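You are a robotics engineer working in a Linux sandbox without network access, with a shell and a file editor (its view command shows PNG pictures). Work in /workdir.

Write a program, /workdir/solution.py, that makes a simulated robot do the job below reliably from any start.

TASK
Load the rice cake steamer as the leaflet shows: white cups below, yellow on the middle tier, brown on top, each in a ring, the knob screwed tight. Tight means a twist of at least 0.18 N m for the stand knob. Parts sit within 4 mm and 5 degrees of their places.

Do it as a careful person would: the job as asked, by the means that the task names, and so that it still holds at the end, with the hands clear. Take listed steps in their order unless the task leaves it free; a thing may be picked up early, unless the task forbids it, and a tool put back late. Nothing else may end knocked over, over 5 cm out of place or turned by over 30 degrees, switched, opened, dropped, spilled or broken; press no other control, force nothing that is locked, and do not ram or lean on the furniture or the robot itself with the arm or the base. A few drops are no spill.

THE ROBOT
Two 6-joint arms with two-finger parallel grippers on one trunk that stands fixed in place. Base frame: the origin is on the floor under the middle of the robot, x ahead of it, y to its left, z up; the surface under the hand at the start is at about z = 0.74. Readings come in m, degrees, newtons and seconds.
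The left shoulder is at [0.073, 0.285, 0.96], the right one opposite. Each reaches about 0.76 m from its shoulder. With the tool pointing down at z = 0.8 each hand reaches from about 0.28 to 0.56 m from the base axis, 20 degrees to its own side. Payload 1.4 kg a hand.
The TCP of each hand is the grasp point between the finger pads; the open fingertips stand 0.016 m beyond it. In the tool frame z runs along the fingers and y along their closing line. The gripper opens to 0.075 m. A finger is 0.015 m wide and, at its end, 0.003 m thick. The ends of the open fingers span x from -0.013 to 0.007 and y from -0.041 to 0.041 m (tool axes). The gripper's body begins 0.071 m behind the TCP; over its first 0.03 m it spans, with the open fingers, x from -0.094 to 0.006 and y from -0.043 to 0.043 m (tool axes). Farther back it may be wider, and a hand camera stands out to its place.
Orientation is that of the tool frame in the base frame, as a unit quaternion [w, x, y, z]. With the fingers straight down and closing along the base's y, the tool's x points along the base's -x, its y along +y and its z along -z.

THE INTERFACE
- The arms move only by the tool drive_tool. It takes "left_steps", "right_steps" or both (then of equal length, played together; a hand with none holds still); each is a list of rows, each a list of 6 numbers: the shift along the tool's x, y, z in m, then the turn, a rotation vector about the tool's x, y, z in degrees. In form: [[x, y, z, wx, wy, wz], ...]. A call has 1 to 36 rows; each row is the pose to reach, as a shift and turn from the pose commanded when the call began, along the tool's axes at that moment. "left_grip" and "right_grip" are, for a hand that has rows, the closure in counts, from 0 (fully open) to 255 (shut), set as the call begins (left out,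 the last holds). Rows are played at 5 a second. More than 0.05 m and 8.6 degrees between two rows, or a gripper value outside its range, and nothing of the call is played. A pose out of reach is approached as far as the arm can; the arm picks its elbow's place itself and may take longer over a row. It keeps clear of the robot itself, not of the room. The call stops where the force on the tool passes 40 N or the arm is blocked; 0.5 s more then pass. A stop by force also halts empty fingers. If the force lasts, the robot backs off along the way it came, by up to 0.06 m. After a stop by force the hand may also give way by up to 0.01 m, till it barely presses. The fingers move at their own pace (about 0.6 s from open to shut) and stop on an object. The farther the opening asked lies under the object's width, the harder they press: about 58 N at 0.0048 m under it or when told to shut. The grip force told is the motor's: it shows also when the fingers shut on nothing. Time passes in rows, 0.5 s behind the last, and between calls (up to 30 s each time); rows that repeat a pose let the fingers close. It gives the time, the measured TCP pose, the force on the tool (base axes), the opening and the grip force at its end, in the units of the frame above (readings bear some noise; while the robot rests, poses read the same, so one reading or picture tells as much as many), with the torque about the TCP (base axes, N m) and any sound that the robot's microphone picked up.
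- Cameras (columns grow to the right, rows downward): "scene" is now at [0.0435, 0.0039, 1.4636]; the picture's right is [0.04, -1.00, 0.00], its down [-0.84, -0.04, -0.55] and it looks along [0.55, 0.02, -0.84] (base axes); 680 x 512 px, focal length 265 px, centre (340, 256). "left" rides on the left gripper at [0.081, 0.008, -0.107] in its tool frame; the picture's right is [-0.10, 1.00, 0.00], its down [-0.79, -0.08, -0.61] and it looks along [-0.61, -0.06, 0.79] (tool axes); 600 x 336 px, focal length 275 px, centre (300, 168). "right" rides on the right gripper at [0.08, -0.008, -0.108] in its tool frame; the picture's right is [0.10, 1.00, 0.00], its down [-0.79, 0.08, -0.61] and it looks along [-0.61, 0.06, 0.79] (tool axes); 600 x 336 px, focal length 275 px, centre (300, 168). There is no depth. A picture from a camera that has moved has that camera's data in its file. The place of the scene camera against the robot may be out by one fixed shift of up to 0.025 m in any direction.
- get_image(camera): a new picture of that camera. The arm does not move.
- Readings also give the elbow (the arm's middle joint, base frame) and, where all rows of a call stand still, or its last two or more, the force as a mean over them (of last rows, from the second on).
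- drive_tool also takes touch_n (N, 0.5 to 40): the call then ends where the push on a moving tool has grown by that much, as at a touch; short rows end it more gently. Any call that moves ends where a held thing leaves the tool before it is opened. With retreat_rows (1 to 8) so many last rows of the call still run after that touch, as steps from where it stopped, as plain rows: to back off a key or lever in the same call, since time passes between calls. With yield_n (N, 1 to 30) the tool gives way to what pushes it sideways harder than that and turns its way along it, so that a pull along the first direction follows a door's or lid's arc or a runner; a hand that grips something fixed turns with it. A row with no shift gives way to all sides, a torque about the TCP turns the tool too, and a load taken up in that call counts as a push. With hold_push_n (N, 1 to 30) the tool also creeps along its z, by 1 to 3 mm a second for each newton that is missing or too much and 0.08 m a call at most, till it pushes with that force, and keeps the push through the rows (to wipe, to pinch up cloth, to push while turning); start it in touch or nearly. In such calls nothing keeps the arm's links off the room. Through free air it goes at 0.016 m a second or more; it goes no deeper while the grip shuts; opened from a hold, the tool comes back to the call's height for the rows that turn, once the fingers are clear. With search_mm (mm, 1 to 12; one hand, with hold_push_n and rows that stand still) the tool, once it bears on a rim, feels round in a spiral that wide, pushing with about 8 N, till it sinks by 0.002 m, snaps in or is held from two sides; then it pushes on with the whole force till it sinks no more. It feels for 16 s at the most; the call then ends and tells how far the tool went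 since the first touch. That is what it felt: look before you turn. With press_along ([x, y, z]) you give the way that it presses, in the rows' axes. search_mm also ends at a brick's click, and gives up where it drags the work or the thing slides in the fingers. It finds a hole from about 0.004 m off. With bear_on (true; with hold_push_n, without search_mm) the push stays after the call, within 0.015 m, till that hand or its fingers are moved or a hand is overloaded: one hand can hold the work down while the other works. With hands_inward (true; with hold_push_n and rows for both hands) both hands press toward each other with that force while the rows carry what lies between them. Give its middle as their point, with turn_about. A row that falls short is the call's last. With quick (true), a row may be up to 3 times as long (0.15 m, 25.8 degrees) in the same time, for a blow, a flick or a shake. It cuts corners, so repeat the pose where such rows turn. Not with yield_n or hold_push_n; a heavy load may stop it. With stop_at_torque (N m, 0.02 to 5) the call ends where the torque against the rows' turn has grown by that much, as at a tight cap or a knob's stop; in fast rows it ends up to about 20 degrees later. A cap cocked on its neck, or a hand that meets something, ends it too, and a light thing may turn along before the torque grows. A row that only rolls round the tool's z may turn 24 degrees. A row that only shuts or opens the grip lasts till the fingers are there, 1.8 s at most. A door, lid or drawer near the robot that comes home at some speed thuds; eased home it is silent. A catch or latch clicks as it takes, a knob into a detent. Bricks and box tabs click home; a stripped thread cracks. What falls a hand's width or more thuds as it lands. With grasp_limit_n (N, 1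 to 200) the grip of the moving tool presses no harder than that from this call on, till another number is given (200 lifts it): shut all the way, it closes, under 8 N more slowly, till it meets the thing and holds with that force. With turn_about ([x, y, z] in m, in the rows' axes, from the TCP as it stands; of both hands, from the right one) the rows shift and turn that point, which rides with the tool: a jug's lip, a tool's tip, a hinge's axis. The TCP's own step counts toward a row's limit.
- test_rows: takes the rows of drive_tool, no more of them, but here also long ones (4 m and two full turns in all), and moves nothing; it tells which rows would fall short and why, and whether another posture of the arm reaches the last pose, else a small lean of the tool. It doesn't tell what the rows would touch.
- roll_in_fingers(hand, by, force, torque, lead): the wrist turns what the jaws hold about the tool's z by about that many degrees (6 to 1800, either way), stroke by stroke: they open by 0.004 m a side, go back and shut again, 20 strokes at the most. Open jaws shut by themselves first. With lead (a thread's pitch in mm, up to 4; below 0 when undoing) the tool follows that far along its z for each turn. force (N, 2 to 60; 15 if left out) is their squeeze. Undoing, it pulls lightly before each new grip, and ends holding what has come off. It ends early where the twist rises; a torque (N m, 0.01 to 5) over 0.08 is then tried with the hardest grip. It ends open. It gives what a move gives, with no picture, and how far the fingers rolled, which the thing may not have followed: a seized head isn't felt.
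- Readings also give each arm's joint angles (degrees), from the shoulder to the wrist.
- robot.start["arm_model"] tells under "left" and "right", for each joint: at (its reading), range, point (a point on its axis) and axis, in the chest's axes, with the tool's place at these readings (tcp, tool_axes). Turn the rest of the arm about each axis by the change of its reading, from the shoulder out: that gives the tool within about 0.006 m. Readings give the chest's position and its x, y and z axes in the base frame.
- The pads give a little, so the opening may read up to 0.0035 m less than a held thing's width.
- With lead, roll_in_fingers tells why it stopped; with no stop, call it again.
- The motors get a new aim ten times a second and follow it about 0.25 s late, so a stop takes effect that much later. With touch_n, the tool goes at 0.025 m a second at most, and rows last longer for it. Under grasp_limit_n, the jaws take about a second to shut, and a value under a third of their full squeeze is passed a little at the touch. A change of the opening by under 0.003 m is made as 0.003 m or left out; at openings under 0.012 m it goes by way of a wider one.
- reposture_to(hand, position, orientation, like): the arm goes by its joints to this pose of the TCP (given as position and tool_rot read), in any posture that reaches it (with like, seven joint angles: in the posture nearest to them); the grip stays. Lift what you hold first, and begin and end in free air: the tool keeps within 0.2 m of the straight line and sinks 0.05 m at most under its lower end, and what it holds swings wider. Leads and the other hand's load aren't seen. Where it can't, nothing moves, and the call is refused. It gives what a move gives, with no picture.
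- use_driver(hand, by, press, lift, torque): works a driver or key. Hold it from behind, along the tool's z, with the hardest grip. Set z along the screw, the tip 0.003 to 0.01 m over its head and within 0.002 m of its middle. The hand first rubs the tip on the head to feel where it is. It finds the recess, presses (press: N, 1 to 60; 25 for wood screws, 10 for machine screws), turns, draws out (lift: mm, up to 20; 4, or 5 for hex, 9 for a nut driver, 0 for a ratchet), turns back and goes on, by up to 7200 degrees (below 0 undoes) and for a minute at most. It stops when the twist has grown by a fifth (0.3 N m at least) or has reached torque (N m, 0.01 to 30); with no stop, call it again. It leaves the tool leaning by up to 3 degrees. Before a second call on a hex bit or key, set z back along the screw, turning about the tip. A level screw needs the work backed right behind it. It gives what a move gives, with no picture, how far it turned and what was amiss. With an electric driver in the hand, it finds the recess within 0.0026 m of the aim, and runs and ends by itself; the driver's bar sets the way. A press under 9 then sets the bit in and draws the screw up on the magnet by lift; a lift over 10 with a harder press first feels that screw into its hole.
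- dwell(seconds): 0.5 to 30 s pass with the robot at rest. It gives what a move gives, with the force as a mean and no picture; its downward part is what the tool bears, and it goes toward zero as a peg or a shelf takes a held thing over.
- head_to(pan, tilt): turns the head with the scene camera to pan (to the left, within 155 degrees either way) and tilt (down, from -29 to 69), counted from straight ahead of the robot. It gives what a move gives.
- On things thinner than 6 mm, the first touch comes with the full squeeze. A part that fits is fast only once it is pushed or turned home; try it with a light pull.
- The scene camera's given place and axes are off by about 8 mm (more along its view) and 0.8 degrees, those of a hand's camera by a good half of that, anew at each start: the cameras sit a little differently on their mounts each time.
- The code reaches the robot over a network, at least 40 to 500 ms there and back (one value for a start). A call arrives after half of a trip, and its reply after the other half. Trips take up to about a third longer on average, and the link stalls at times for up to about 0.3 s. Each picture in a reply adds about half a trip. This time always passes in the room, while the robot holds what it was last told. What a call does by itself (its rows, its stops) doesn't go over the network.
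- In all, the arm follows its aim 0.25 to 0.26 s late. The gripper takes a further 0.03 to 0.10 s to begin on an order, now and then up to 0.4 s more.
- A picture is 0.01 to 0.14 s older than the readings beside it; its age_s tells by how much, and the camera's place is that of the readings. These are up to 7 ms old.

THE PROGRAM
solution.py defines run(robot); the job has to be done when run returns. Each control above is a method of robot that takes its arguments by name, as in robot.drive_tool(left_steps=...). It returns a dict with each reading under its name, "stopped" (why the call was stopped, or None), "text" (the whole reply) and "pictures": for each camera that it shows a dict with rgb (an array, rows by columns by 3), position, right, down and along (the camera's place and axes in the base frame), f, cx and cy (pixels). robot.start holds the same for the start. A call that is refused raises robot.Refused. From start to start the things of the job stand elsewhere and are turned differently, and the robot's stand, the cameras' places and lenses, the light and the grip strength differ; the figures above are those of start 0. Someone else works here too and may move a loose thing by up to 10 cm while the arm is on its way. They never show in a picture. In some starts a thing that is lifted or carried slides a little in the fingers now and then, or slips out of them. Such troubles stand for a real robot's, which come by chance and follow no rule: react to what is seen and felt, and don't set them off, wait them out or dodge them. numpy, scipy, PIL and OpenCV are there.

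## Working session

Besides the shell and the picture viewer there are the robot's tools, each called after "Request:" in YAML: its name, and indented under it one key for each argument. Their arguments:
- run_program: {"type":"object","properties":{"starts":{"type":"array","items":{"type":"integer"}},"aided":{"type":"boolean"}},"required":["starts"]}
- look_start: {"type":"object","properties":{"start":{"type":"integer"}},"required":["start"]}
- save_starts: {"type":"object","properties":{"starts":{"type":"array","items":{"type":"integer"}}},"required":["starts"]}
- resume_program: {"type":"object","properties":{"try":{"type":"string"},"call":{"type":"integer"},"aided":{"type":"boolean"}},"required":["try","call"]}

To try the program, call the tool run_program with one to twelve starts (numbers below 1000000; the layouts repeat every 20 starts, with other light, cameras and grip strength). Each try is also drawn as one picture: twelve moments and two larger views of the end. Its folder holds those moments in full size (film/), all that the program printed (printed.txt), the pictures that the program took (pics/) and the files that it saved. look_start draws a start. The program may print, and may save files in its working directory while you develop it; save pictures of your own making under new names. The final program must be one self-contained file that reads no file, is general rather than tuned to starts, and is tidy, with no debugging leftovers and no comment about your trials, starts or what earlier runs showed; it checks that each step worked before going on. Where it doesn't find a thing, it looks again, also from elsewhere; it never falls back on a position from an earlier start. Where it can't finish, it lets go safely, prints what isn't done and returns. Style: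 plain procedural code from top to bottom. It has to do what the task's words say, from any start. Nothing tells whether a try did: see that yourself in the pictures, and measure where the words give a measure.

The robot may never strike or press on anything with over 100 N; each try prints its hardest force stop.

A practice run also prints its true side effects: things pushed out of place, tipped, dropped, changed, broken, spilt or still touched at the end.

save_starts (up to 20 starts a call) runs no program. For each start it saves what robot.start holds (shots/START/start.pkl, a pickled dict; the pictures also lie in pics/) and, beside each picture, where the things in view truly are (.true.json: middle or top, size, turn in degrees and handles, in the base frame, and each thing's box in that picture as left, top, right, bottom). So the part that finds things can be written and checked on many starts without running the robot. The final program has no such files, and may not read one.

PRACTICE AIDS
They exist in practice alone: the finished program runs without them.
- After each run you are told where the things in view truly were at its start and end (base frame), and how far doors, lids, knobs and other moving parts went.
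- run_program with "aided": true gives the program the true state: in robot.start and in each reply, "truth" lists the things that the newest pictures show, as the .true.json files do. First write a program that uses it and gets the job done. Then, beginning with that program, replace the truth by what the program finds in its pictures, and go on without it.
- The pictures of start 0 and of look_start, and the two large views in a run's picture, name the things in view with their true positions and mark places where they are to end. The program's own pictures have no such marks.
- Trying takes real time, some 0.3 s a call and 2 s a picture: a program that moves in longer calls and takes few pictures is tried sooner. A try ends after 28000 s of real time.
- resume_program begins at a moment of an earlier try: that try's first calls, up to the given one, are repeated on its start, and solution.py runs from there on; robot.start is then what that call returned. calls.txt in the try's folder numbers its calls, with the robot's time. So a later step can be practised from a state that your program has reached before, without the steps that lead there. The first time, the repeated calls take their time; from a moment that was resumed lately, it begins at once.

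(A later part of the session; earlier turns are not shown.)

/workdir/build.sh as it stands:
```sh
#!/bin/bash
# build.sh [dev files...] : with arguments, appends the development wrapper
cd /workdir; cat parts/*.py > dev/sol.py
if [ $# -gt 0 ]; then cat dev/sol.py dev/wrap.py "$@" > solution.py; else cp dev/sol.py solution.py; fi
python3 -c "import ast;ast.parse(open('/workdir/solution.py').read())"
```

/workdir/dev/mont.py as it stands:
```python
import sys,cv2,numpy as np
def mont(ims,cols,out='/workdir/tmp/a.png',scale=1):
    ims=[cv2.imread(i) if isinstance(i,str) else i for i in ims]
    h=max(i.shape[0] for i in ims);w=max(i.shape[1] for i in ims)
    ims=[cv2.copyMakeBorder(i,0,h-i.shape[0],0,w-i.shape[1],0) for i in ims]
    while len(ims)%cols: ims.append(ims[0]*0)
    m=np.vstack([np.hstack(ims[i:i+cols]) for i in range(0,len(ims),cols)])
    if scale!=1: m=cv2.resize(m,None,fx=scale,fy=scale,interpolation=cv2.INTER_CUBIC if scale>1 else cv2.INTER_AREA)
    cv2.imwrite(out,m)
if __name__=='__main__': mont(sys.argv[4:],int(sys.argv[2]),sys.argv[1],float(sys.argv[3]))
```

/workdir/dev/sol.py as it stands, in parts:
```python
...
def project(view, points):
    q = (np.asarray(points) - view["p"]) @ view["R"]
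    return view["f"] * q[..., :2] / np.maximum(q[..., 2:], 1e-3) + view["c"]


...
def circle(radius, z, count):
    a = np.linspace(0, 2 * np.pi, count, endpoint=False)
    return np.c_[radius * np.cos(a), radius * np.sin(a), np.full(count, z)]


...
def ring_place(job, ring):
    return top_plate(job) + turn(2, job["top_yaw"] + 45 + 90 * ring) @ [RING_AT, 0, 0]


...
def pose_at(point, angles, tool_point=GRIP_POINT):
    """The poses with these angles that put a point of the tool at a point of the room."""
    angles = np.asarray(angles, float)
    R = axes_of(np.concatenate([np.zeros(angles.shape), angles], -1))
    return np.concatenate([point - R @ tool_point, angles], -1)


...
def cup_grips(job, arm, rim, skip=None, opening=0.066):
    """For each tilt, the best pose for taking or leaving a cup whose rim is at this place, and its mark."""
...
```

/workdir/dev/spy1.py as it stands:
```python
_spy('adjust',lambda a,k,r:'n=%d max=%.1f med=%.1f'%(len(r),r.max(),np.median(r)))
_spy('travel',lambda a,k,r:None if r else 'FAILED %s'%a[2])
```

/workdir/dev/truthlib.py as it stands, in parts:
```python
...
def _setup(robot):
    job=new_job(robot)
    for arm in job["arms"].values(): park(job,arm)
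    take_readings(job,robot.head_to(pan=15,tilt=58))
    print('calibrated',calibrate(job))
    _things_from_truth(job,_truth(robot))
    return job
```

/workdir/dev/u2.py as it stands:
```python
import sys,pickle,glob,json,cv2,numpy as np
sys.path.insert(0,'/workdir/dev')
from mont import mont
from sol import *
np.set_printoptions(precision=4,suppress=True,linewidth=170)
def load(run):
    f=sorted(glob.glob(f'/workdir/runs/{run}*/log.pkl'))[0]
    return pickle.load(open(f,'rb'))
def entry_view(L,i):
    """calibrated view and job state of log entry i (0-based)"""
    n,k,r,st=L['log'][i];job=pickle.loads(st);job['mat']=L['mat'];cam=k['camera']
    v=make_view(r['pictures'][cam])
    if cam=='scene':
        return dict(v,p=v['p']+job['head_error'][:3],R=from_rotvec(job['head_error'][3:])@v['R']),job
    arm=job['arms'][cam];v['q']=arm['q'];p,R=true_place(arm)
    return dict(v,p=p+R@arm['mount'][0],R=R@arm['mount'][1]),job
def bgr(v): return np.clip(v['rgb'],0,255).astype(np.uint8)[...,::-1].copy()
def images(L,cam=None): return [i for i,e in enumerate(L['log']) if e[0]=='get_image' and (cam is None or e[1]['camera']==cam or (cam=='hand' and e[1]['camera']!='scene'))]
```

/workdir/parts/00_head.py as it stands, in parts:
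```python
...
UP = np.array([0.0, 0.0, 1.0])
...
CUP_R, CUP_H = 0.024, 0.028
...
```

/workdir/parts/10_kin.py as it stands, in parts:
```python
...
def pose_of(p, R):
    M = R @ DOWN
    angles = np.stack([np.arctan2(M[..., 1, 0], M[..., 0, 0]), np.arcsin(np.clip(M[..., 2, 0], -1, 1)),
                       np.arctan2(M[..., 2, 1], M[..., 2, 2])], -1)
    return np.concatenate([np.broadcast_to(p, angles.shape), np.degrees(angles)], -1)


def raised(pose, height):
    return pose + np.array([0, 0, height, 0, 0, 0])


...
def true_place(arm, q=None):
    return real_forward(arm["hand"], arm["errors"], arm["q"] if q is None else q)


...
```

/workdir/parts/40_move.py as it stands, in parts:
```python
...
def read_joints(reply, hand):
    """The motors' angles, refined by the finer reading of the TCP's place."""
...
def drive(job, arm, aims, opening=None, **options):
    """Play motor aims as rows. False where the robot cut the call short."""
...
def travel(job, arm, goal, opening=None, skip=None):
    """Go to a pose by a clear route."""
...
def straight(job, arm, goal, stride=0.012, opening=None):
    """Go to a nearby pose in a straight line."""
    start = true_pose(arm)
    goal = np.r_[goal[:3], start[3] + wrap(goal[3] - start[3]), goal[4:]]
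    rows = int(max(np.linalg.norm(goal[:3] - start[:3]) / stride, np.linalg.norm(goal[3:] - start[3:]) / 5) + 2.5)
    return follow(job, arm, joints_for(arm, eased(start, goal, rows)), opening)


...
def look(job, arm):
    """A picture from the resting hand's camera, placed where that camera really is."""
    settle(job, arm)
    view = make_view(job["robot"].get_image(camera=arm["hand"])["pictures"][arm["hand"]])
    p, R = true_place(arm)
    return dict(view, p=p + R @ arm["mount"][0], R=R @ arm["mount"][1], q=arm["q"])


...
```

View /workdir/tmp/a.png

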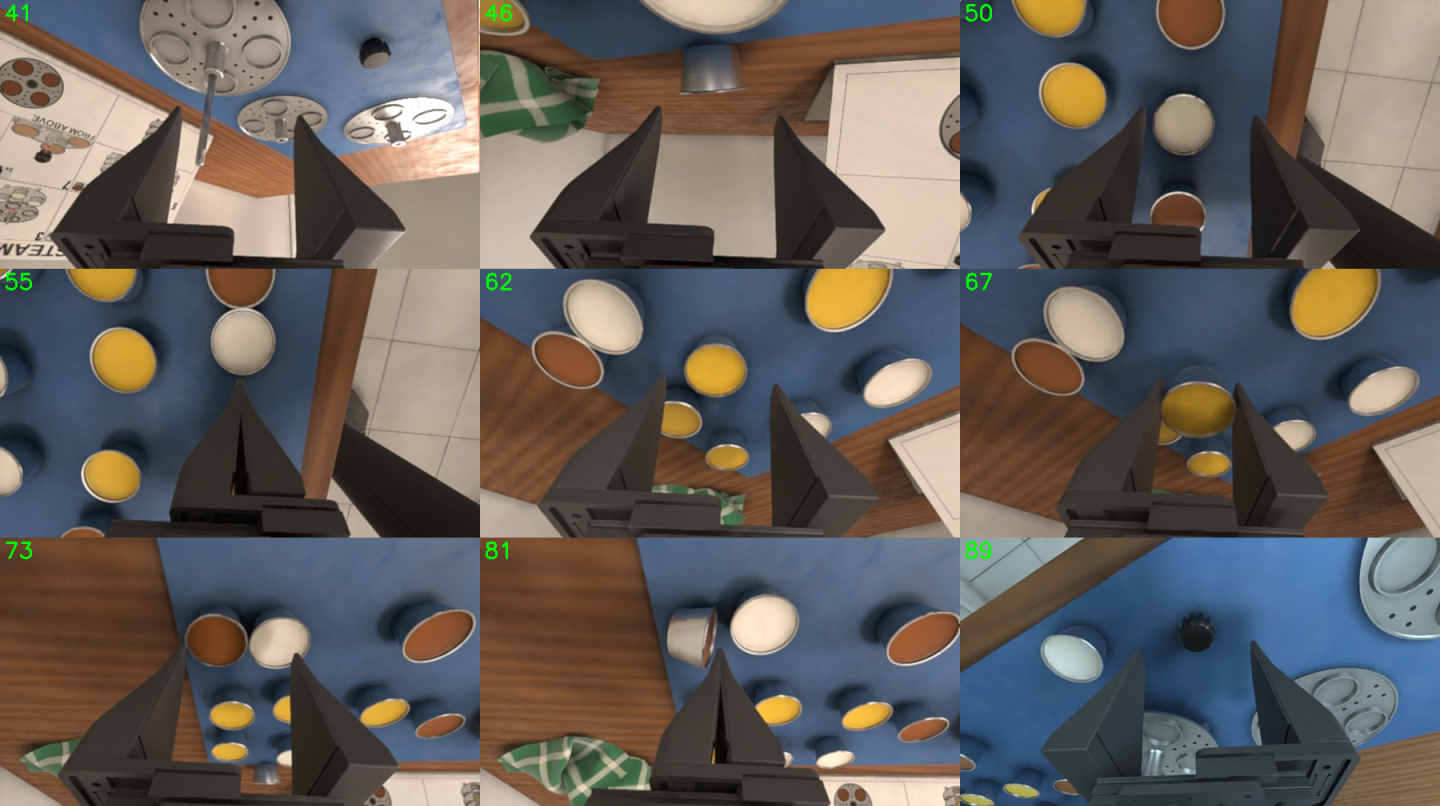

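```bash
cd /workdir/dev; cat > t19.py <<'E'
from u2 import *
L=load('015');job=pickle.loads(L['end'])
print(job['tags'].keys())
for i0 in (50,62):
  v,jb=entry_view(L,i0);t=job['tags'][i0][1];arm=jb['arms']['right']
  print('cup',t['p'])
  for i in range(i0-2,i0+6):
    n,k,r,_=L['log'][i]
    if n=='get_image': continue
    q=read_joints(r,'right');p,R=true_place(arm,q)
    print(i,n,pose_of(p,R),'rim in tool',R.T@(t['p']-p)*1000,r['right_opening'],r['right_finger_force'],r['right_wrist_force'],r['time_s'])
E
python3 t19.py; cat ../runs/015_start35/calls.txt | sed -n 48,58p
```

```text
dict_keys([46, 50, 55, 62, 67, 73, 81, 89])
cup [ 0.4016 -0.2458  0.778 ]
48 drive_tool [  0.3943  -0.2491   0.8163  92.3722 -25.5129   1.4348] rim in tool [-19.116   -8.1859  33.1111] 0.0701 0.1 [-2.1, -0.7, 0.8] 100.0
49 dwell [  0.3944  -0.2489   0.8163  92.3719 -25.5021   1.4123] rim in tool [-19.0256  -8.073   33.1747] 0.0701 0.0 [-2.0, -0.6, 0.5] 101.4
51 drive_tool [  0.4     -0.2455   0.7754  91.8163 -25.1965   0.3335] rim in tool [ 1.4577 -1.5865 -2.1583] 0.0701 0.0 [-0.2, 0.6, 2.0] 104.1
52 drive_tool [  0.399   -0.2457   0.7739  91.5937 -25.2672   0.4335] rim in tool [ 1.9573 -2.5029 -3.6794] 0.0 26.9 [0.5, -1.4, 0.4] 110.9
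53 drive_tool [  0.4005  -0.2473   0.8162  91.8906 -25.2276   0.585 ] rim in tool [-17.5882  -1.48    33.9716] 0.0 27.3 [0.9, -0.5, -2.3] 113.2
54 dwell [  0.4006  -0.2473   0.8164  91.9015 -25.2373   0.5974] rim in tool [-17.6899  -1.4092  34.1515] 0.0 27.1 [-0.8, 0.1, -0.5] 114.5
cup [ 0.4836 -0.2596  0.778 ]
60 drive_tool [  0.481   -0.26     0.8173 -47.2823   4.9228  -0.3667] rim in tool [ 1.9372  2.435  39.2783] 0.0699 0.0 [4.1, 0.4, -1.1] 128.9
61 dwell [  0.481   -0.2601   0.8174 -47.2922   4.9286  -0.3663] rim in tool [ 2.0276  2.5061 39.3735] 0.0699 0.1 [3.4, 0.2, -0.6] 130.3
63 drive_tool [  0.4812  -0.2575   0.7755 -47.1872   4.907   -0.2137] rim in tool [-3.3732  0.3123 -2.1906] 0.0699 0.0 [0.2, -0.7, 0.8] 132.9
64 drive_tool [  0.4805  -0.2575   0.7733 -47.2157   4.8296  -0.1645] rim in tool [-4.0322  0.8562 -4.4062] 0.046 12.2 [0.0, -0.6, 3.3] 136.8
65 drive_tool [  0.4784  -0.2574   0.8109 -46.8466   4.508   -0.6942] rim in tool [-2.5186  2.7407 33.2042] 0.046 12.6 [0.9, 0.4, -1.8] 139.1
66 dwell [  0.4785  -0.2574   0.8111 -46.8404   4.5137  -0.689 ] rim in tool [-2.4321  2.6656 33.4016] 0.046 12.1 [-0.2, -0.4, -1.6] 140.4
48 97.2 s drive_tool
49 100.0 s drive_tool
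50 101.4 s dwell
51 101.7 s get_image
52 104.1 s drive_tool
53 110.9 s drive_tool
54 113.2 s drive_tool
55 114.5 s dwell
56 114.9 s get_image
57 117.2 s drive_tool
58 119.1 s drive_tool
```

View /workdir/runs/015_start35/film.png

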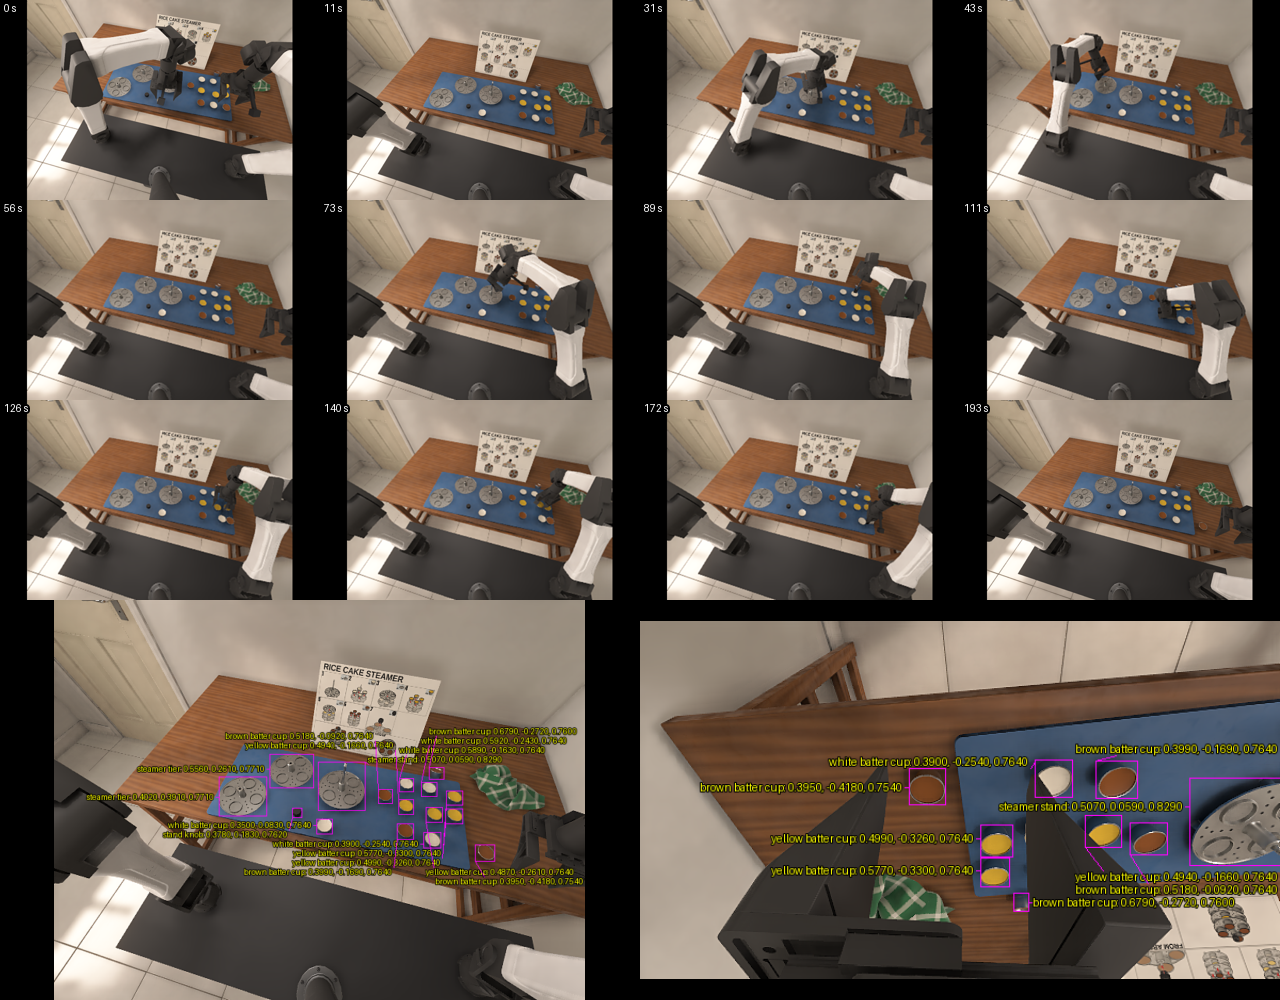

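```bash
cd /workdir/dev; cat > t19.py <<'E'
from u2 import *
L=load('015')
for i in range(46,58):
    n,k,r,_=L['log'][i]
    T=r.get('truth')
    print(i,n,None if T is None else [(t['name'][:5],t['centre'],t.get('tilt')) for t in T if abs(t['centre'][0]-0.4)<0.03 and t['centre'][1]<-0.2])
print(L['log'][52][2]['text'])
print(L['log'][64][2]['text'])
E
python3 t19.py
```

```text
46 get_image [('white', [0.402, -0.249, 0.764], 0), ('brown', [0.404, -0.329, 0.764], 0)]
47 drive_tool [('white', [0.402, -0.249, 0.764], 0), ('brown', [0.404, -0.329, 0.764], 0)]
48 drive_tool [('white', [0.402, -0.249, 0.764], 0), ('brown', [0.404, -0.329, 0.764], 0)]
49 dwell [('white', [0.402, -0.249, 0.764], 0), ('brown', [0.404, -0.329, 0.764], 0)]
50 get_image [('white', [0.402, -0.249, 0.764], 0), ('brown', [0.404, -0.329, 0.764], 0)]
51 drive_tool [('white', [0.384, -0.274, 0.764], 0), ('brown', [0.404, -0.329, 0.764], 0)]
52 drive_tool [('white', [0.398, -0.284, 0.764], 0), ('brown', [0.405, -0.331, 0.764], 0)]
53 drive_tool [('white', [0.398, -0.286, 0.764], 0), ('brown', [0.405, -0.333, 0.764], 0)]
54 dwell [('white', [0.398, -0.286, 0.764], 0), ('brown', [0.405, -0.333, 0.764], 0)]
55 get_image [('white', [0.398, -0.286, 0.764], 0), ('brown', [0.405, -0.333, 0.764], 0)]
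56 drive_tool [('white', [0.399, -0.289, 0.764], 0), ('brown', [0.405, -0.335, 0.764], 0)]
57 drive_tool [('white', [0.407, -0.289, 0.764], 0), ('brown', [0.406, -0.338, 0.764], 0)]
time_s: 110.9
left_position: [0.087, 0.5065, 0.9898]
left_tool_rot: [-0.002, -0.643, 0.766, 0.004]
left_wrist_force: [0.6, 0.8, 0.7]
left_mean force: [0.29, 0.83, 0.13]
left_torque: [-0.02, 0.02, 0.04]
left_opening: 0.075
left_finger_force: 0.0
left_joint angles: [-81.8, -4.4, 0.0, 106.6, 77.7, 90.5, -1.8]
left_elbow: [0.0599, 0.3, 1.2231]
right_position: [0.4004, -0.2592, 0.7816]
right_tool_rot: [-0.202, -0.684, 0.687, -0.14]
right_wrist_force: [0.5, -1.4, 0.4]
right_mean force: [-0.68, -0.5, 0.71]
right_torque: [0.01, 0.0, 0.08]
right_opening: 0.0
right_finger_force: 26.9
right_joint angles: [24.0, 47.4, 0.0, 95.9, 53.7, 113.1, -62.4]
right_elbow: [0.256, -0.213, 1.1389]
right joints allow a turn about the tool's z of: [190.0, -50.0]
chest position: [0.0, 0.0001, 0.9602]
chest axes: [[1.0, 0.0, 0.0], [0.0, 1.0, 0.0], [0.0, 0.0, 1.0]]
head pan, tilt: [14.9, 58.0]
time_s: 136.8
left_position: [0.0867, 0.5061, 0.9899]
left_tool_rot: [-0.002, -0.643, 0.766, 0.004]
left_wrist_force: [0.0, 0.8, -0.1]
left_mean force: [0.19, 0.72, 0.05]
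left_torque: [-0.01, -0.02, 0.02]
left_opening: 0.075
left_finger_force: 0.1
left_joint angles: [-81.8, -4.5, 0.0, 106.7, 77.8, 90.5, -1.8]
left_elbow: [0.06, 0.2989, 1.2231]
right_position: [0.4825, -0.2554, 0.7751]
right_tool_rot: [-0.013, 0.422, 0.906, -0.041]
right_wrist_force: [0.0, -0.6, 3.3]
right_mean force: [-0.22, -0.31, 1.93]
right_torque: [-0.03, -0.03, -0.03]
right_opening: 0.046
right_finger_force: 12.2
right_joint angles: [2.7, 54.0, 0.0, 73.2, 56.3, 93.5, 52.8]
right_elbow: [0.2929, -0.2889, 1.1149]
right joints allow a turn about the tool's z of: [60.0, -180.0]
chest position: [0.0, 0.0001, 0.9602]
chest axes: [[1.0, 0.0, 0.0001], [0.0, 1.0, 0.0], [-0.0001, 0.0, 1.0]]
head pan, tilt: [14.9, 58.0]
```

```bash
cd /workdir/dev; cat > t20.py <<'E'
from u2 import *
ims=[]
for run in ('013','015'):
    L=load(run);job=pickle.loads(L['end'])
    for i,tag in job['tags'].items():
        if tag[0] not in('hover','held'): continue
        v,jb=entry_view(L,i);arm=jb['arms']['right']
        p=tag[1]['p']
        if tag[0]=='held':
            P,R=true_place(arm);p=P+R@tag[2][0]
        c=project(v,p).astype(int);a=cv2.copyMakeBorder(bgr(v),80,80,80,80,0)[c[1]+20:c[1]+140,c[0]+10:c[0]+150]
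        a=cv2.resize(a,None,fx=2.7,fy=2.7,interpolation=cv2.INTER_CUBIC);cv2.putText(a,'%s %d %s'%(run,i,tag[0]),(5,20),0,0.6,(0,255,0),2);ims.append(a)
mont(ims,4)
E
python3 t20.py
```

```text
Traceback (most recent call last):
  File "/workdir/dev/t20.py", line 7, in <module>
    v,jb=entry_view(L,i);arm=jb['arms']['right']
         ~~~~~~~~~~^^^^^
  File "/workdir/dev/u2.py", line 15, in entry_view
    arm=job['arms'][cam];v['q']=arm['q'];p,R=true_place(arm)
                                             ~~~~~~~~~~^^^^^
  File "/workdir/dev/sol.py", line 139, in true_place
    return real_forward(arm["hand"], arm["errors"], arm["q"] if q is None else q)
  File "/workdir/dev/sol.py", line 134, in real_forward
    foot = from_rotvec([*errors[8:10], 0])
  File "/workdir/dev/sol.py", line 58, in from_rotvec
    return cv2.Rodrigues(np.radians(np.asarray(w, float)))[0]
           ~~~~~~~~~~~~~^^^^^^^^^^^^^^^^^^^^^^^^^^^^^^^^^^
cv2.error: OpenCV(4.12.0) /io/opencv/modules/calib3d/src/calibration_base.cpp:131: error: (-2:Unspecified error) in function 'void cv::Rodrigues(cv::InputArray, cv::OutputArray, cv::OutputArray)'
> Input matrix must be 1x3 or 3x1 for a rotation vector, or 3x3 for a rotation matrix:
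>     '((srcSz == Size(3, 1) || srcSz == Size(1, 3)) && srccn == 1) || (srcSz == Size(1, 1) && srccn == 3) || (srcSz == Size(3, 3) && srccn == 1)'
> where
>     'srcSz' is [1 x 1]
```

View /workdir/tmp/a.png

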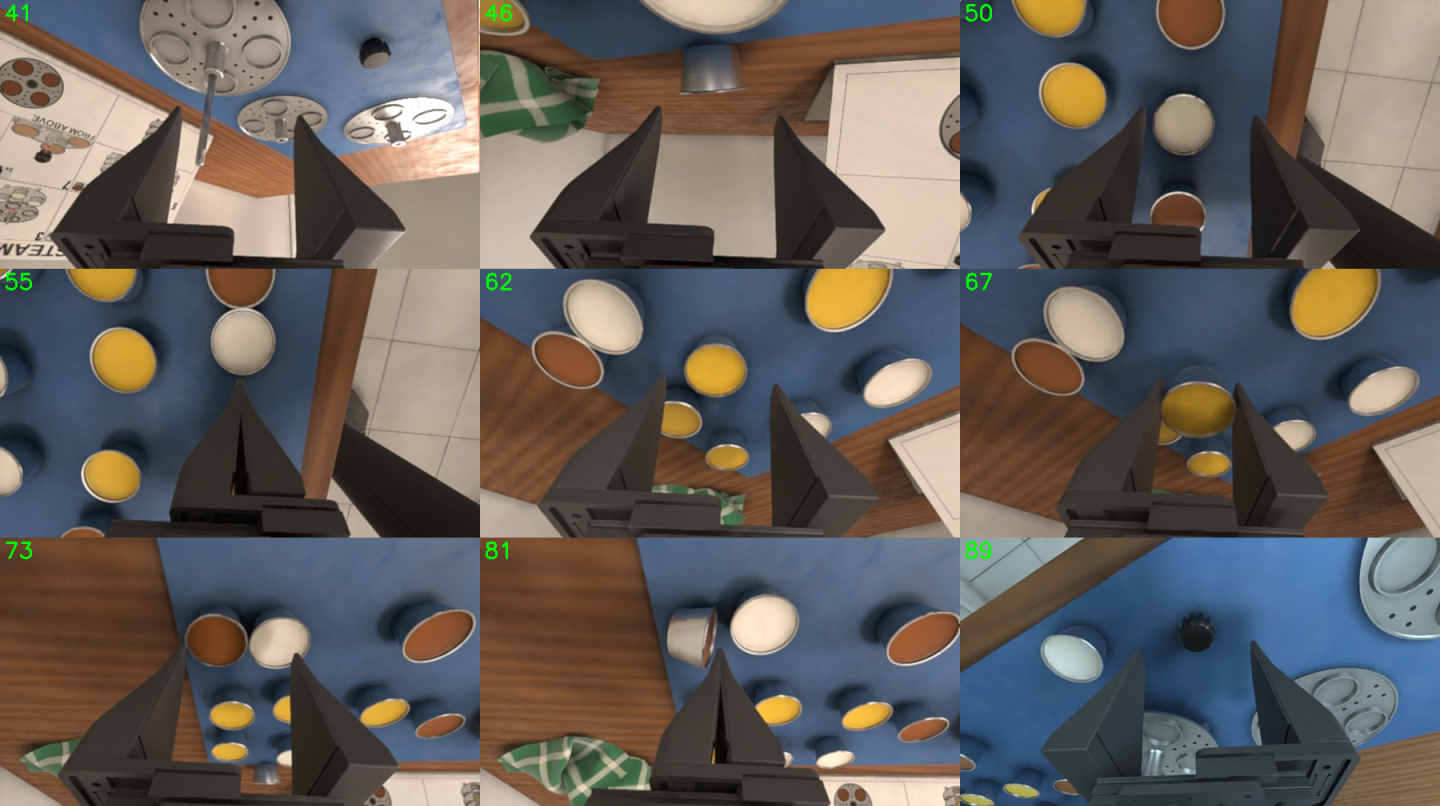

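```bash
cd /workdir/dev; sed -i "s/    arm=job\['arms'\]\[cam\];v/    arm=job['arms'][cam];arm['errors']=np.r_[arm['errors'],np.zeros(13)][:13];v/" u2.py; python3 t20.py
```

```text
(no output)
```

View /workdir/tmp/a.png

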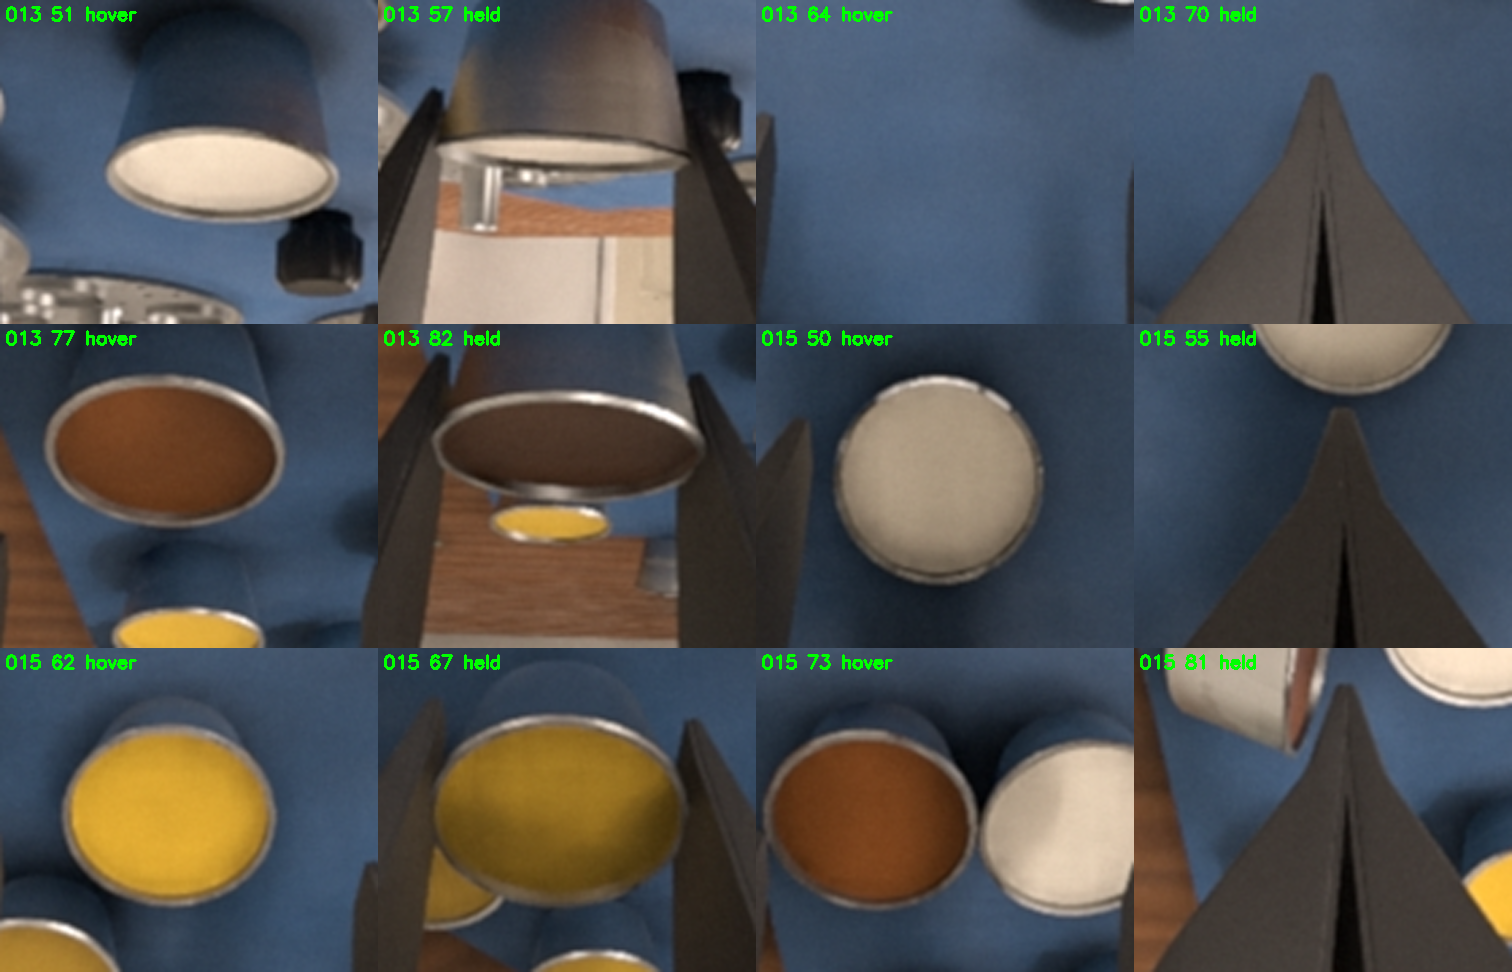

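```bash
cd /workdir/dev; cat >> truthlib.py <<'E'
def _g(job,c):
    a,b,r=job['gauge'];w=b+r*(c[0]+1j*c[1]-a);return np.array([w.real,w.imag,c[2]])
def _now(job,name,near):
    T=[e[2]['truth'] for e in _LOG if 'truth' in e[2]][-1]
    T=[t for t in T if name in t['name']]
    if not T: return np.full(3,np.nan),-1
    t=min(T,key=lambda t:np.linalg.norm(_g(job,t['centre'])-near))
    return _g(job,t['centre']),t.get('tilt',0)
E
cat > e7.py <<'E'
def dev_main(robot):
    job=_setup(robot)
    rng=np.random.default_rng(int(job['stand']['p'][0]*1e6));tags=job['tags']={}
    best=None
    for arm in job['arms'].values():
      for ring in range(4):
        Pr,mr=cup_grips(job,arm,ring_place(job,ring)+UP*CUP_H)
        for t in job['things']:
            if t['kind']!='cup' or t['tilt']: continue
            Pc,mc=cup_grips(job,arm,t['p'],t)
            m=np.minimum(mr,mc)
            if best is None or m.max()>best[0]: best=(m.max(),arm,ring,t,Pc[m.argmax()],Pr[m.argmax()])
    _,arm,ring,t,pick,put=best
    print(arm['hand'],ring,t['colour'],pick,put)
    travel(job,arm,raised(pick,0.045),opening=0.075);look(job,arm);tags[len(_LOG)-1]=('hover',t['colour'],_now(job,'cup',t['p']))
    straight(job,arm,pick);look(job,arm);tags[len(_LOG)-1]=('around',t['colour'],_now(job,'cup',t['p']))
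    drive(job,arm,[arm['aim']]*2,opening=0,grasp_limit_n=15);print(arm['opening'],arm['reply'][arm['hand']+'_finger_force'])
    p,R=true_place(arm);arm['held']=dict(kind='cup',p=R.T@(t['p']-p),R=R.T);job['things'].remove(t) if False else None
    job['things']=[x for x in job['things'] if x is not t]
    straight(job,arm,raised(pick,0.04))
    rim=ring_place(job,ring)+UP*CUP_H
    travel(job,arm,raised(pose_at(rim,put[3:],arm['held']['p']),0.03))
    for k in range(40):
        a=rng.uniform(0,2*np.pi);off=rng.uniform(0,0.0045)*np.array([np.cos(a),np.sin(a),0])
        goal=pose_at(rim+off,put[3:],arm['held']['p'])
        straight(job,arm,raised(goal,0.022))
        if k%5==0: look(job,arm);tags[len(_LOG)-1]=('held',t['colour'],_now(job,'cup',rim))
        straight(job,arm,raised(goal,0.007),stride=0.004)
        mid=rim-UP*0.014
        def own():
            p,R=true_place(arm);return ((p+R@arm['held']['p']-rim)*1000).round(1)
        c0,t0=_now(job,'cup',rim);o0=own()
        straight(job,arm,raised(goal,-0.003),stride=0.003)
        c1,t1=_now(job,'cup',rim);o1=own()
        drive(job,arm,[arm['aim']]*3,opening=0.062)
        c2,t2=_now(job,'cup',rim)
        print('T',k,(off[:2]*1000).round(1),'| own',o0,o1,'| hover',((c0-mid)*1000).round(1),t0,'| down',((c1-mid)*1000).round(1),t1,'| free',((c2-mid)*1000).round(1),t2,'| stand',(1000*(_now(job,'steamer stand',rim)[0]-job['stand']['p'])[:2]).round(1))
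        c2=c2+UP*0.014
        straight(job,arm,raised(pose_at(c2-0.006*UP,put[3:]),0.015))
        straight(job,arm,pose_at(c2-0.006*UP,put[3:]),stride=0.004)
        if k%5==0 or t2>2 and k%2: look(job,arm);tags[len(_LOG)-1]=('around',t['colour'],_now(job,'cup',rim))
        drive(job,arm,[arm['aim']]*2,opening=0,grasp_limit_n=15)
        c2=_now(job,'cup',rim)[0]+UP*0.014
        p,R=true_place(arm);arm['held']=dict(kind='cup',p=R.T@(c2-p),R=R.T)
        if arm['opening']<0.04: break
E
cd ..; ./build.sh dev/spy1.py dev/truthlib.py dev/e7.py
```

```text
(no output)
```

Request:
run_program:
  starts: [22]
  aided: true

```text
start 22: the program ran to its end; ended at 737 s after 388 calls; force stops 0; side effects: cups white2 is still touched; picture: runs/016_start22/film.png
truly, at the start (base frame, m): steamer stand middle [0.365, 0.053, 0.829], turned -90.0 degrees; white batter cup middle [0.232, -0.249, 0.764], turned -62.0 degrees; white batter cup middle [0.224, 0.08, 0.764], turned -98.0 degrees; white batter cup middle [0.44, -0.172, 0.764], turned 90.0 degrees; white batter cup middle [0.446, -0.275, 0.764], turned -169.0 degrees; steamer tier middle [0.42, 0.253, 0.771], turned -70.0 degrees; yellow batter cup middle [0.472, -0.363, 0.764], turned -91.0 degrees; yellow batter cup middle [0.345, -0.332, 0.764], turned 90.0 degrees; yellow batter cup middle [0.344, -0.404, 0.754], turned 22.0 degrees; yellow batter cup middle [0.348, -0.228, 0.764], turned 132.0 degrees; steamer tier middle [0.27, 0.388, 0.771], turned -50.0 degrees; brown batter cup middle [0.213, -0.367, 0.764], turned -13.0 degrees; brown batter cup middle [0.316, -0.118, 0.764], turned 178.0 degrees; brown batter cup middle [0.47, -0.093, 0.764], turned 175.0 degrees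; brown batter cup middle [0.21, -0.167, 0.764], turned -144.0 degrees; stand knob middle [0.236, 0.182, 0.762], turned -102.0 degrees
truly, at the end (base frame, m): steamer stand middle [0.364, 0.053, 0.829], turned -89.0 degrees; white batter cup middle [0.224, 0.08, 0.764], turned -98.0 degrees; white batter cup middle [0.326, 0.088, 0.787], turned 165.0 degrees; steamer tier middle [0.42, 0.253, 0.771], turned -70.0 degrees; yellow batter cup middle [0.472, -0.363, 0.764], turned -91.0 degrees; yellow batter cup middle [0.345, -0.332, 0.764], turned 90.0 degrees; yellow batter cup middle [0.344, -0.404, 0.754], turned 22.0 degrees; steamer tier middle [0.27, 0.388, 0.771], turned -50.0 degrees; brown batter cup middle [0.213, -0.367, 0.764], turned -13.0 degrees; brown batter cup middle [0.21, -0.167, 0.764], turned -144.0 degrees; stand knob middle [0.236, 0.182, 0.762], turned -102.0 degrees; blue prep board middle [0.345, 0.053, 0.745], turned -90.0 degrees; rice cake steamer leaflet middle [0.658, 0.155, 0.873], turned -94.0 degrees
 [-0.9  0.3]
T 24 [ 4.3 -0.3] | own [ 4.7 -1.3  6.7] [ 4.4 -1.3  6.2] | hover [ 5.8 -1.5  7. ] 9 | down [ 5.8 -1.5  7. ] 10 | free [ 1.8 -1.5  3. ] 11 | stand [-0.9  0.3]
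T 25 [-0.3 -0.3] | own [-1.  -1.3  5.7] [-1.2 -1.9  2.6] | hover [-0.2 -0.5  6. ] 9 | down [-0.2 -1.5  3. ] 9 | free [-2.2  0.5  0. ] 0 | stand [-0.9  0.3]
T 26 [-3.7 -1.8] | own [-5.8 -5.1  4.9] [-6.5 -4.8  4.6] | hover [-6.2 -4.5  5. ] 1 | down [-6.2 -4.5  5. ] 1 | free [-3.2 -1.5  2. ] 9 | stand [-0.9  0.3]
T 27 [ 0.3 -0.7] | own [-0.7 -4.2  4.1] [-0.8 -2.2  2.9] | hover [-1.2 -3.5  4. ] 9 | down [-1.2 -2.5  3. ] 12 | free [-2.2 -2.5  3. ] 9 | stand [-0.9  0.3]
T 28 [-0.7  0.7] | own [-2.5 -0.   4.8] [0.  1.1 2.8] | hover [-2.2 -0.5  4. ] 9 | down [-0.2  2.5  2. ] 8 | free [-2.2  1.5  0. ] 0 | stand [-0.9  0.3]
T 29 [0.7 2.5] | own [-0.3  0.5  2.9] [-0.6  1.4  0.2] | hover [-1.2  0.5  2. ] 0 | down [-0.2  0.5  0. ] 0 | free [-0.2  0.5  0. ] 0 | stand [-0.9  0.3]
T 30 [ 1.2 -0.7] | own [ 0.5 -3.5  5. ] [ 0.4 -1.2  3.5] | hover [ 0.8 -3.5  5. ] 0 | down [ 0.8 -2.5  4. ] 4 | free [-0.2 -1.5  0. ] 0 | stand [-0.9  0.3]
T 31 [ 0.2 -0.2] | own [-1.7 -3.4  4.6] [-1.5  0.2  1.7] | hover [-2.2 -3.5  5. ] 1 | down [-2.2 -2.5  2. ] 9 | free [-2.2 -2.5  2. ] 9 | stand [-0.9  0.3]
T 32 [0.8 2.8] | own [-0.1  2.   5.8] [0.8 2.6 4.7] | hover [0.8 1.5 6. ] 1 | down [0.8 2.5 5. ] 1 | free [-1.2  0.5  0. ] 0 | stand [-0.9  0.3]
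T 33 [-1.4 -1. ] | own [-4.9 -5.4  5.3] [-3.9 -2.8  2.3] | hover [-6.2 -5.5  5. ] 2 | down [-4.2 -4.5  4. ] 7 | free [-2.2 -2.5  2. ] 9 | stand [-0.9  0.3]
T 34 [ 0.9 -4. ] | own [-0.5 -7.6  6. ] [-1.2 -4.6  3.6] | hover [-1.1 -7.5  5. ] 10 | down [-1.2 -5.5  4. ] 15 | free [-2.2 -5.5  3. ] 12 | stand [-0.9  0.3]
T 35 [-0.3  0.8] | own [-0.  -0.9  5.8] [-0.6 -1.8  2.5] | hover [-0.2 -1.5  6. ] 12 | down [-1.2 -2.5  3. ] 12 | free [-1.2 -2.5  3. ] 9 | stand [-0.9  0.3]
T 36 [1.9 0.4] | own [-0.8 -1.7  3.1] [-0.3 -1.8  3. ] | hover [-0.2 -1.5  3. ] 10 | down [-0.2 -1.5  3. ] 9 | free [-3.2  0.5  0. ] 0 | stand [-0.9  0.3]
T 37 [ 0.3 -1.3] | own [-1.2 -5.9  4.7] [-2.1 -0.5  1.7] | hover [-1.2 -6.5  5. ] 1 | down [-1.2 -3.5  3. ] 9 | free [-1.2 -3.5  3. ] 9 | stand [-0.9  0.3]
T 38 [ 0.8 -0.6] | own [-0.5 -0.5  7.6] [ 0.4 -1.6  2.2] | hover [-1.2 -0.5  7. ] 9 | down [-1.2 -0.5  2. ] 9 | free [-1.2 -1.5  0. ] 0 | stand [-0.9  0.3]
T 39 [-0.3 -0. ] | own [-2.6 -3.8  4.5] [-2.3 -3.1  3.8] | hover [-2.2 -4.5  4. ] 2 | down [-2.2 -3.5  4. ] 3 | free [-2.2 -2.5  2. ] 8 | stand [-0.9  0.3]
```

```bash
cd /workdir; head -32 runs/016_start22/printed.txt | cut -c1-200; cd dev; cat > t21.py <<'E'
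from u2 import *
import re
rows=[]
for l in open('../runs/016_start22/printed.txt'):
    if l.startswith('T '):
        x=[float(v) for v in re.findall(r'-?\d+\.?\d*',l)];rows.append(x)
A=np.array(rows)
im=np.full((700,1400,3),255,np.uint8)
for r in A:
    down=r[13:17];free=r[17:21];st=r[21:23]
    for k,(pt,ok) in enumerate(((down,free[3]<2),(free,free[3]<2))):
        x,y=(pt[:2]-st)*40+np.random.randn(2)*3
        cv2.circle(im,(int(350+700*k+x),int(350-y)),6,(0,160,0) if ok else (0,0,255),-1 if down[3]<4 else 2)
for k in (0,1):
    for r in (1,2,3,4): cv2.circle(im,(350+700*k,350),40*r,(200,200,200),1)
cv2.imwrite('../tmp/a.png',im)
E
python3 t21.py
```

```text
  [41] adjust n=15 max=1.9 med=0.8 (1.4s)
calibrated True
gauge rot 0.24 shift (-0.2-0.2j) resid [0.3 0.3 0.2]
right 1 white [ 0.4395 -0.1725  0.776  18.5745  0.      0.    ] [ 0.3284  0.0872  0.797  85.3972  0.      0.    ]
0.0458 13.4
T 0 [ 1.1 -0. ] | own [ 0.2 -0.6  5.6] [0.5 0.3 1.4] | hover [ 0.8 -2.5  4. ] 0 | down [ 0.8 -0.5  0. ] 0 | free [ 0.8 -0.5  0. ] 0 | stand [0.1 0.3]
T 1 [-0.9  0.7] | own [-2.3 -1.9  5.3] [-2.8 -1.9  5. ] | hover [-3.2 -2.5  5. ] 1 | down [-3.2 -2.5  5. ] 0 | free [-1.2 -0.5  0. ] 0 | stand [0.1 0.3]
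T 2 [-1.2  0.2] | own [-3.4 -4.   4.9] [-3.9 -4.2  4.6] | hover [-4.2 -4.5  5. ] 1 | down [-4.2 -4.5  5. ] 0 | free [-1.2 -1.5  3. ] 9 | stand [0.1 0.3]
T 3 [-0.5  0.1] | own [-1.4 -1.4  5.5] [-1.9 -1.9  2.8] | hover [-1.2 -1.5  5. ] 11 | down [-2.2 -1.5  3. ] 11 | free [-1.2 -1.5  3. ] 9 | stand [0.1 0.3]
T 4 [1.1 3.1] | own [-0.8  2.5  3.3] [-0.5 -1.1  0.7] | hover [-0.2  2.5  3. ] 9 | down [-0.2  0.5  1. ] 4 | free [-0.2  0.5  0. ] 0 | stand [0.1 0.3]
T 5 [-1.3 -4.1] | own [-1.8 -6.2  5.5] [-2.5 -4.8  4.3] | hover [-2.2 -5.5  5. ] 0 | down [-2.2 -5.5  5. ] 1 | free [-1.2 -1.5  2. ] 8 | stand [0.1 0.3]
T 6 [0.1 0.1] | own [-2.3 -1.6  4.7] [-0.3  1.2  1.8] | hover [-2.2 -1.5  5. ] 8 | down [-0.2  1.5  2. ] 7 | free [ 0.8 -0.5  0. ] 0 | stand [0.1 0.3]
T 7 [ 2.5 -3.1] | own [ 1.7 -3.7  5. ] [ 1.5 -3.8  4.8] | hover [ 1.8 -3.5  5. ] 0 | down [ 1.8 -3.5  5. ] 0 | free [ 0.8 -1.5  3. ] 9 | stand [0.1 0.3]
T 8 [ 3.  -0.3] | own [ 3.  -1.3  5.1] [ 1.1 -1.2  2.6] | hover [ 1.8 -0.5  4. ] 9 | down [ 0.8 -0.5  2. ] 8 | free [ 0.8 -0.5  2. ] 8 | stand [0.1 0.3]
T 9 [-2.3  2.5] | own [-2.8  1.3  3. ] [-3.4  1.5  2.7] | hover [-3.2  1.5  2. ] 8 | down [-3.2  1.5  2. ] 8 | free [-1.2  0.5  0. ] 0 | stand [0.1 0.3]
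T 10 [2.7 1.8] | own [2.1 0.8 6.3] [ 1.3 -0.5  0.4] | hover [1.8 0.5 6. ] 0 | down [ 0.8 -0.5  0. ] 0 | free [ 0.8 -0.5  0. ] 0 | stand [0.1 0.3]
T 11 [-0.8  0.1] | own [-2.3 -2.8  4.8] [-2.4  2.3  1.2] | hover [-2.2 -3.5  5. ] 1 | down [-2.2 -0.5  3. ] 10 | free [-0.2  1.5  0. ] 0 | stand [0.1 0.3]
T 12 [-1.4  0.3] | own [-3.7 -4.   4.9] [-3.8 -4.   4.5] | hover [-4.2 -4.5  5. ] 2 | down [-4.2 -4.5  5. ] 2 | free [-2.2 -1.5  3. ] 9 | stand [0.1 0.3]
T 13 [-0. -0.] | own [-0.4 -0.9  6.2] [-0.1 -2.2  2.1] | hover [-1.2  0.5  6. ] 9 | down [-1.2 -0.5  2. ] 7 | free [-1.2 -0.5  0. ] 0 | stand [0.1 0.3]
T 14 [-1.5 -3.4] | own [-0.7 -4.3  6.8] [-1.3 -1.7  2.4] | hover [-2.2 -3.5  7. ] 0 | down [-2.2 -2.5  4. ] 5 | free [-2.2 -1.5  3. ] 9 | stand [0.1 0.3]
T 15 [-0.1 -0.7] | own [-1.  -1.2  6.2] [-0.4 -1.8  2.4] | hover [-1.2 -0.5  6. ] 8 | down [-1.2 -0.5  2. ] 8 | free [-1.2  0.5  0. ] 0 | stand [0.1 0.3]
T 16 [ 0.1 -0.4] | own [-1.  -1.8  3.6] [-0.2 -0.8  0.1] | hover [-1.2 -1.5  3. ] 1 | down [-0.2 -0.5  0. ] 0 | free [-0.2 -0.5  0. ] 0 | stand [0.1 0.3]
T 17 [-0.5  2.6] | own [-0.1  1.7  6.6] [-0.6  1.1 -0.1] | hover [-1.2  2.5  7. ] 0 | down [-1.2  1.5  0. ] 0 | free [-1.2  1.5  0. ] 0 | stand [0.1 0.3]
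T 18 [-2.1  4. ] | own [-3.6  0.4  5.4] [-4.4  0.3  4.8] | hover [-5.2  0.5  5. ] 1 | down [-5.2  0.5  5. ] 1 | free [-2.2 -0.5  3. ] 9 | stand [0.1 0.3]
T 19 [-2.9 -2.4] | own [-5.  -4.5  5.5] [-4.6 -2.6  2.8] | hover [-5.2 -5.5  5. ] 9 | down [-5.2 -3.5  4. ] 11 | free [-4.2 -3.5  3. ] 12 | stand [-0.9  0.3]
T 20 [ 0.2 -1. ] | own [ 0.4 -1.3  7.3] [ 0.5 -1.4  3.2] | hover [-0.2 -1.5  7. ] 11 | down [ 0.8 -1.5  3. ] 11 | free [ 0.8 -0.5  0. ] 0 | stand [-0.9  0.3]
T 21 [2.  1.9] | own [0.7 0.6 5.2] [-0.4  0.1  0.1] | hover [-0.2  0.5  5. ] 2 | down [-0.2 -0.5  0. ] 2 | free [-0.2 -0.5  0. ] 0 | stand [-0.9  0.3]
T 22 [ 0.3 -0.1] | own [-2.8 -5.7  4.6] [-2.2 -0.2  1.5] | hover [-3.2 -6.5  5. ] 1 | down [-3.2 -3.5  3. ] 12 | free [-2.2 -3.5  3. ] 11 | stand [-0.9  0.3]
T 23 [0.1 0.2] | own [-1.3 -0.6  6.9] [-1.3 -3.5  2.6] | hover [-1.2 -0.5  7. ] 11 | down [-3.2 -2.5  3. ] 11 | free [-3.2 -2.5  3. ] 11 | stand [-0.9  0.3]
T 24 [ 4.3 -0.3] | own [ 4.7 -1.3  6.7] [ 4.4 -1.3  6.2] | hover [ 5.8 -1.5  7. ] 9 | down [ 5.8 -1.5  7. ] 10 | free [ 1.8 -1.5  3. ] 11 | stand [-0.9  0.3]
T 25 [-0.3 -0.3] | own [-1.  -1.3  5.7] [-1.2 -1.9  2.6] | hover [-0.2 -0.5  6. ] 9 | down [-0.2 -1.5  3. ] 9 | free [-2.2  0.5  0. ] 0 | stand [-0.9  0.3]
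T 26 [-3.7 -1.8] | own [-5.8 -5.1  4.9] [-6.5 -4.8  4.6] | hover [-6.2 -4.5  5. ] 1 | down [-6.2 -4.5  5. ] 1 | free [-3.2 -1.5  2. ] 9 | stand [-0.9  0.3]
```

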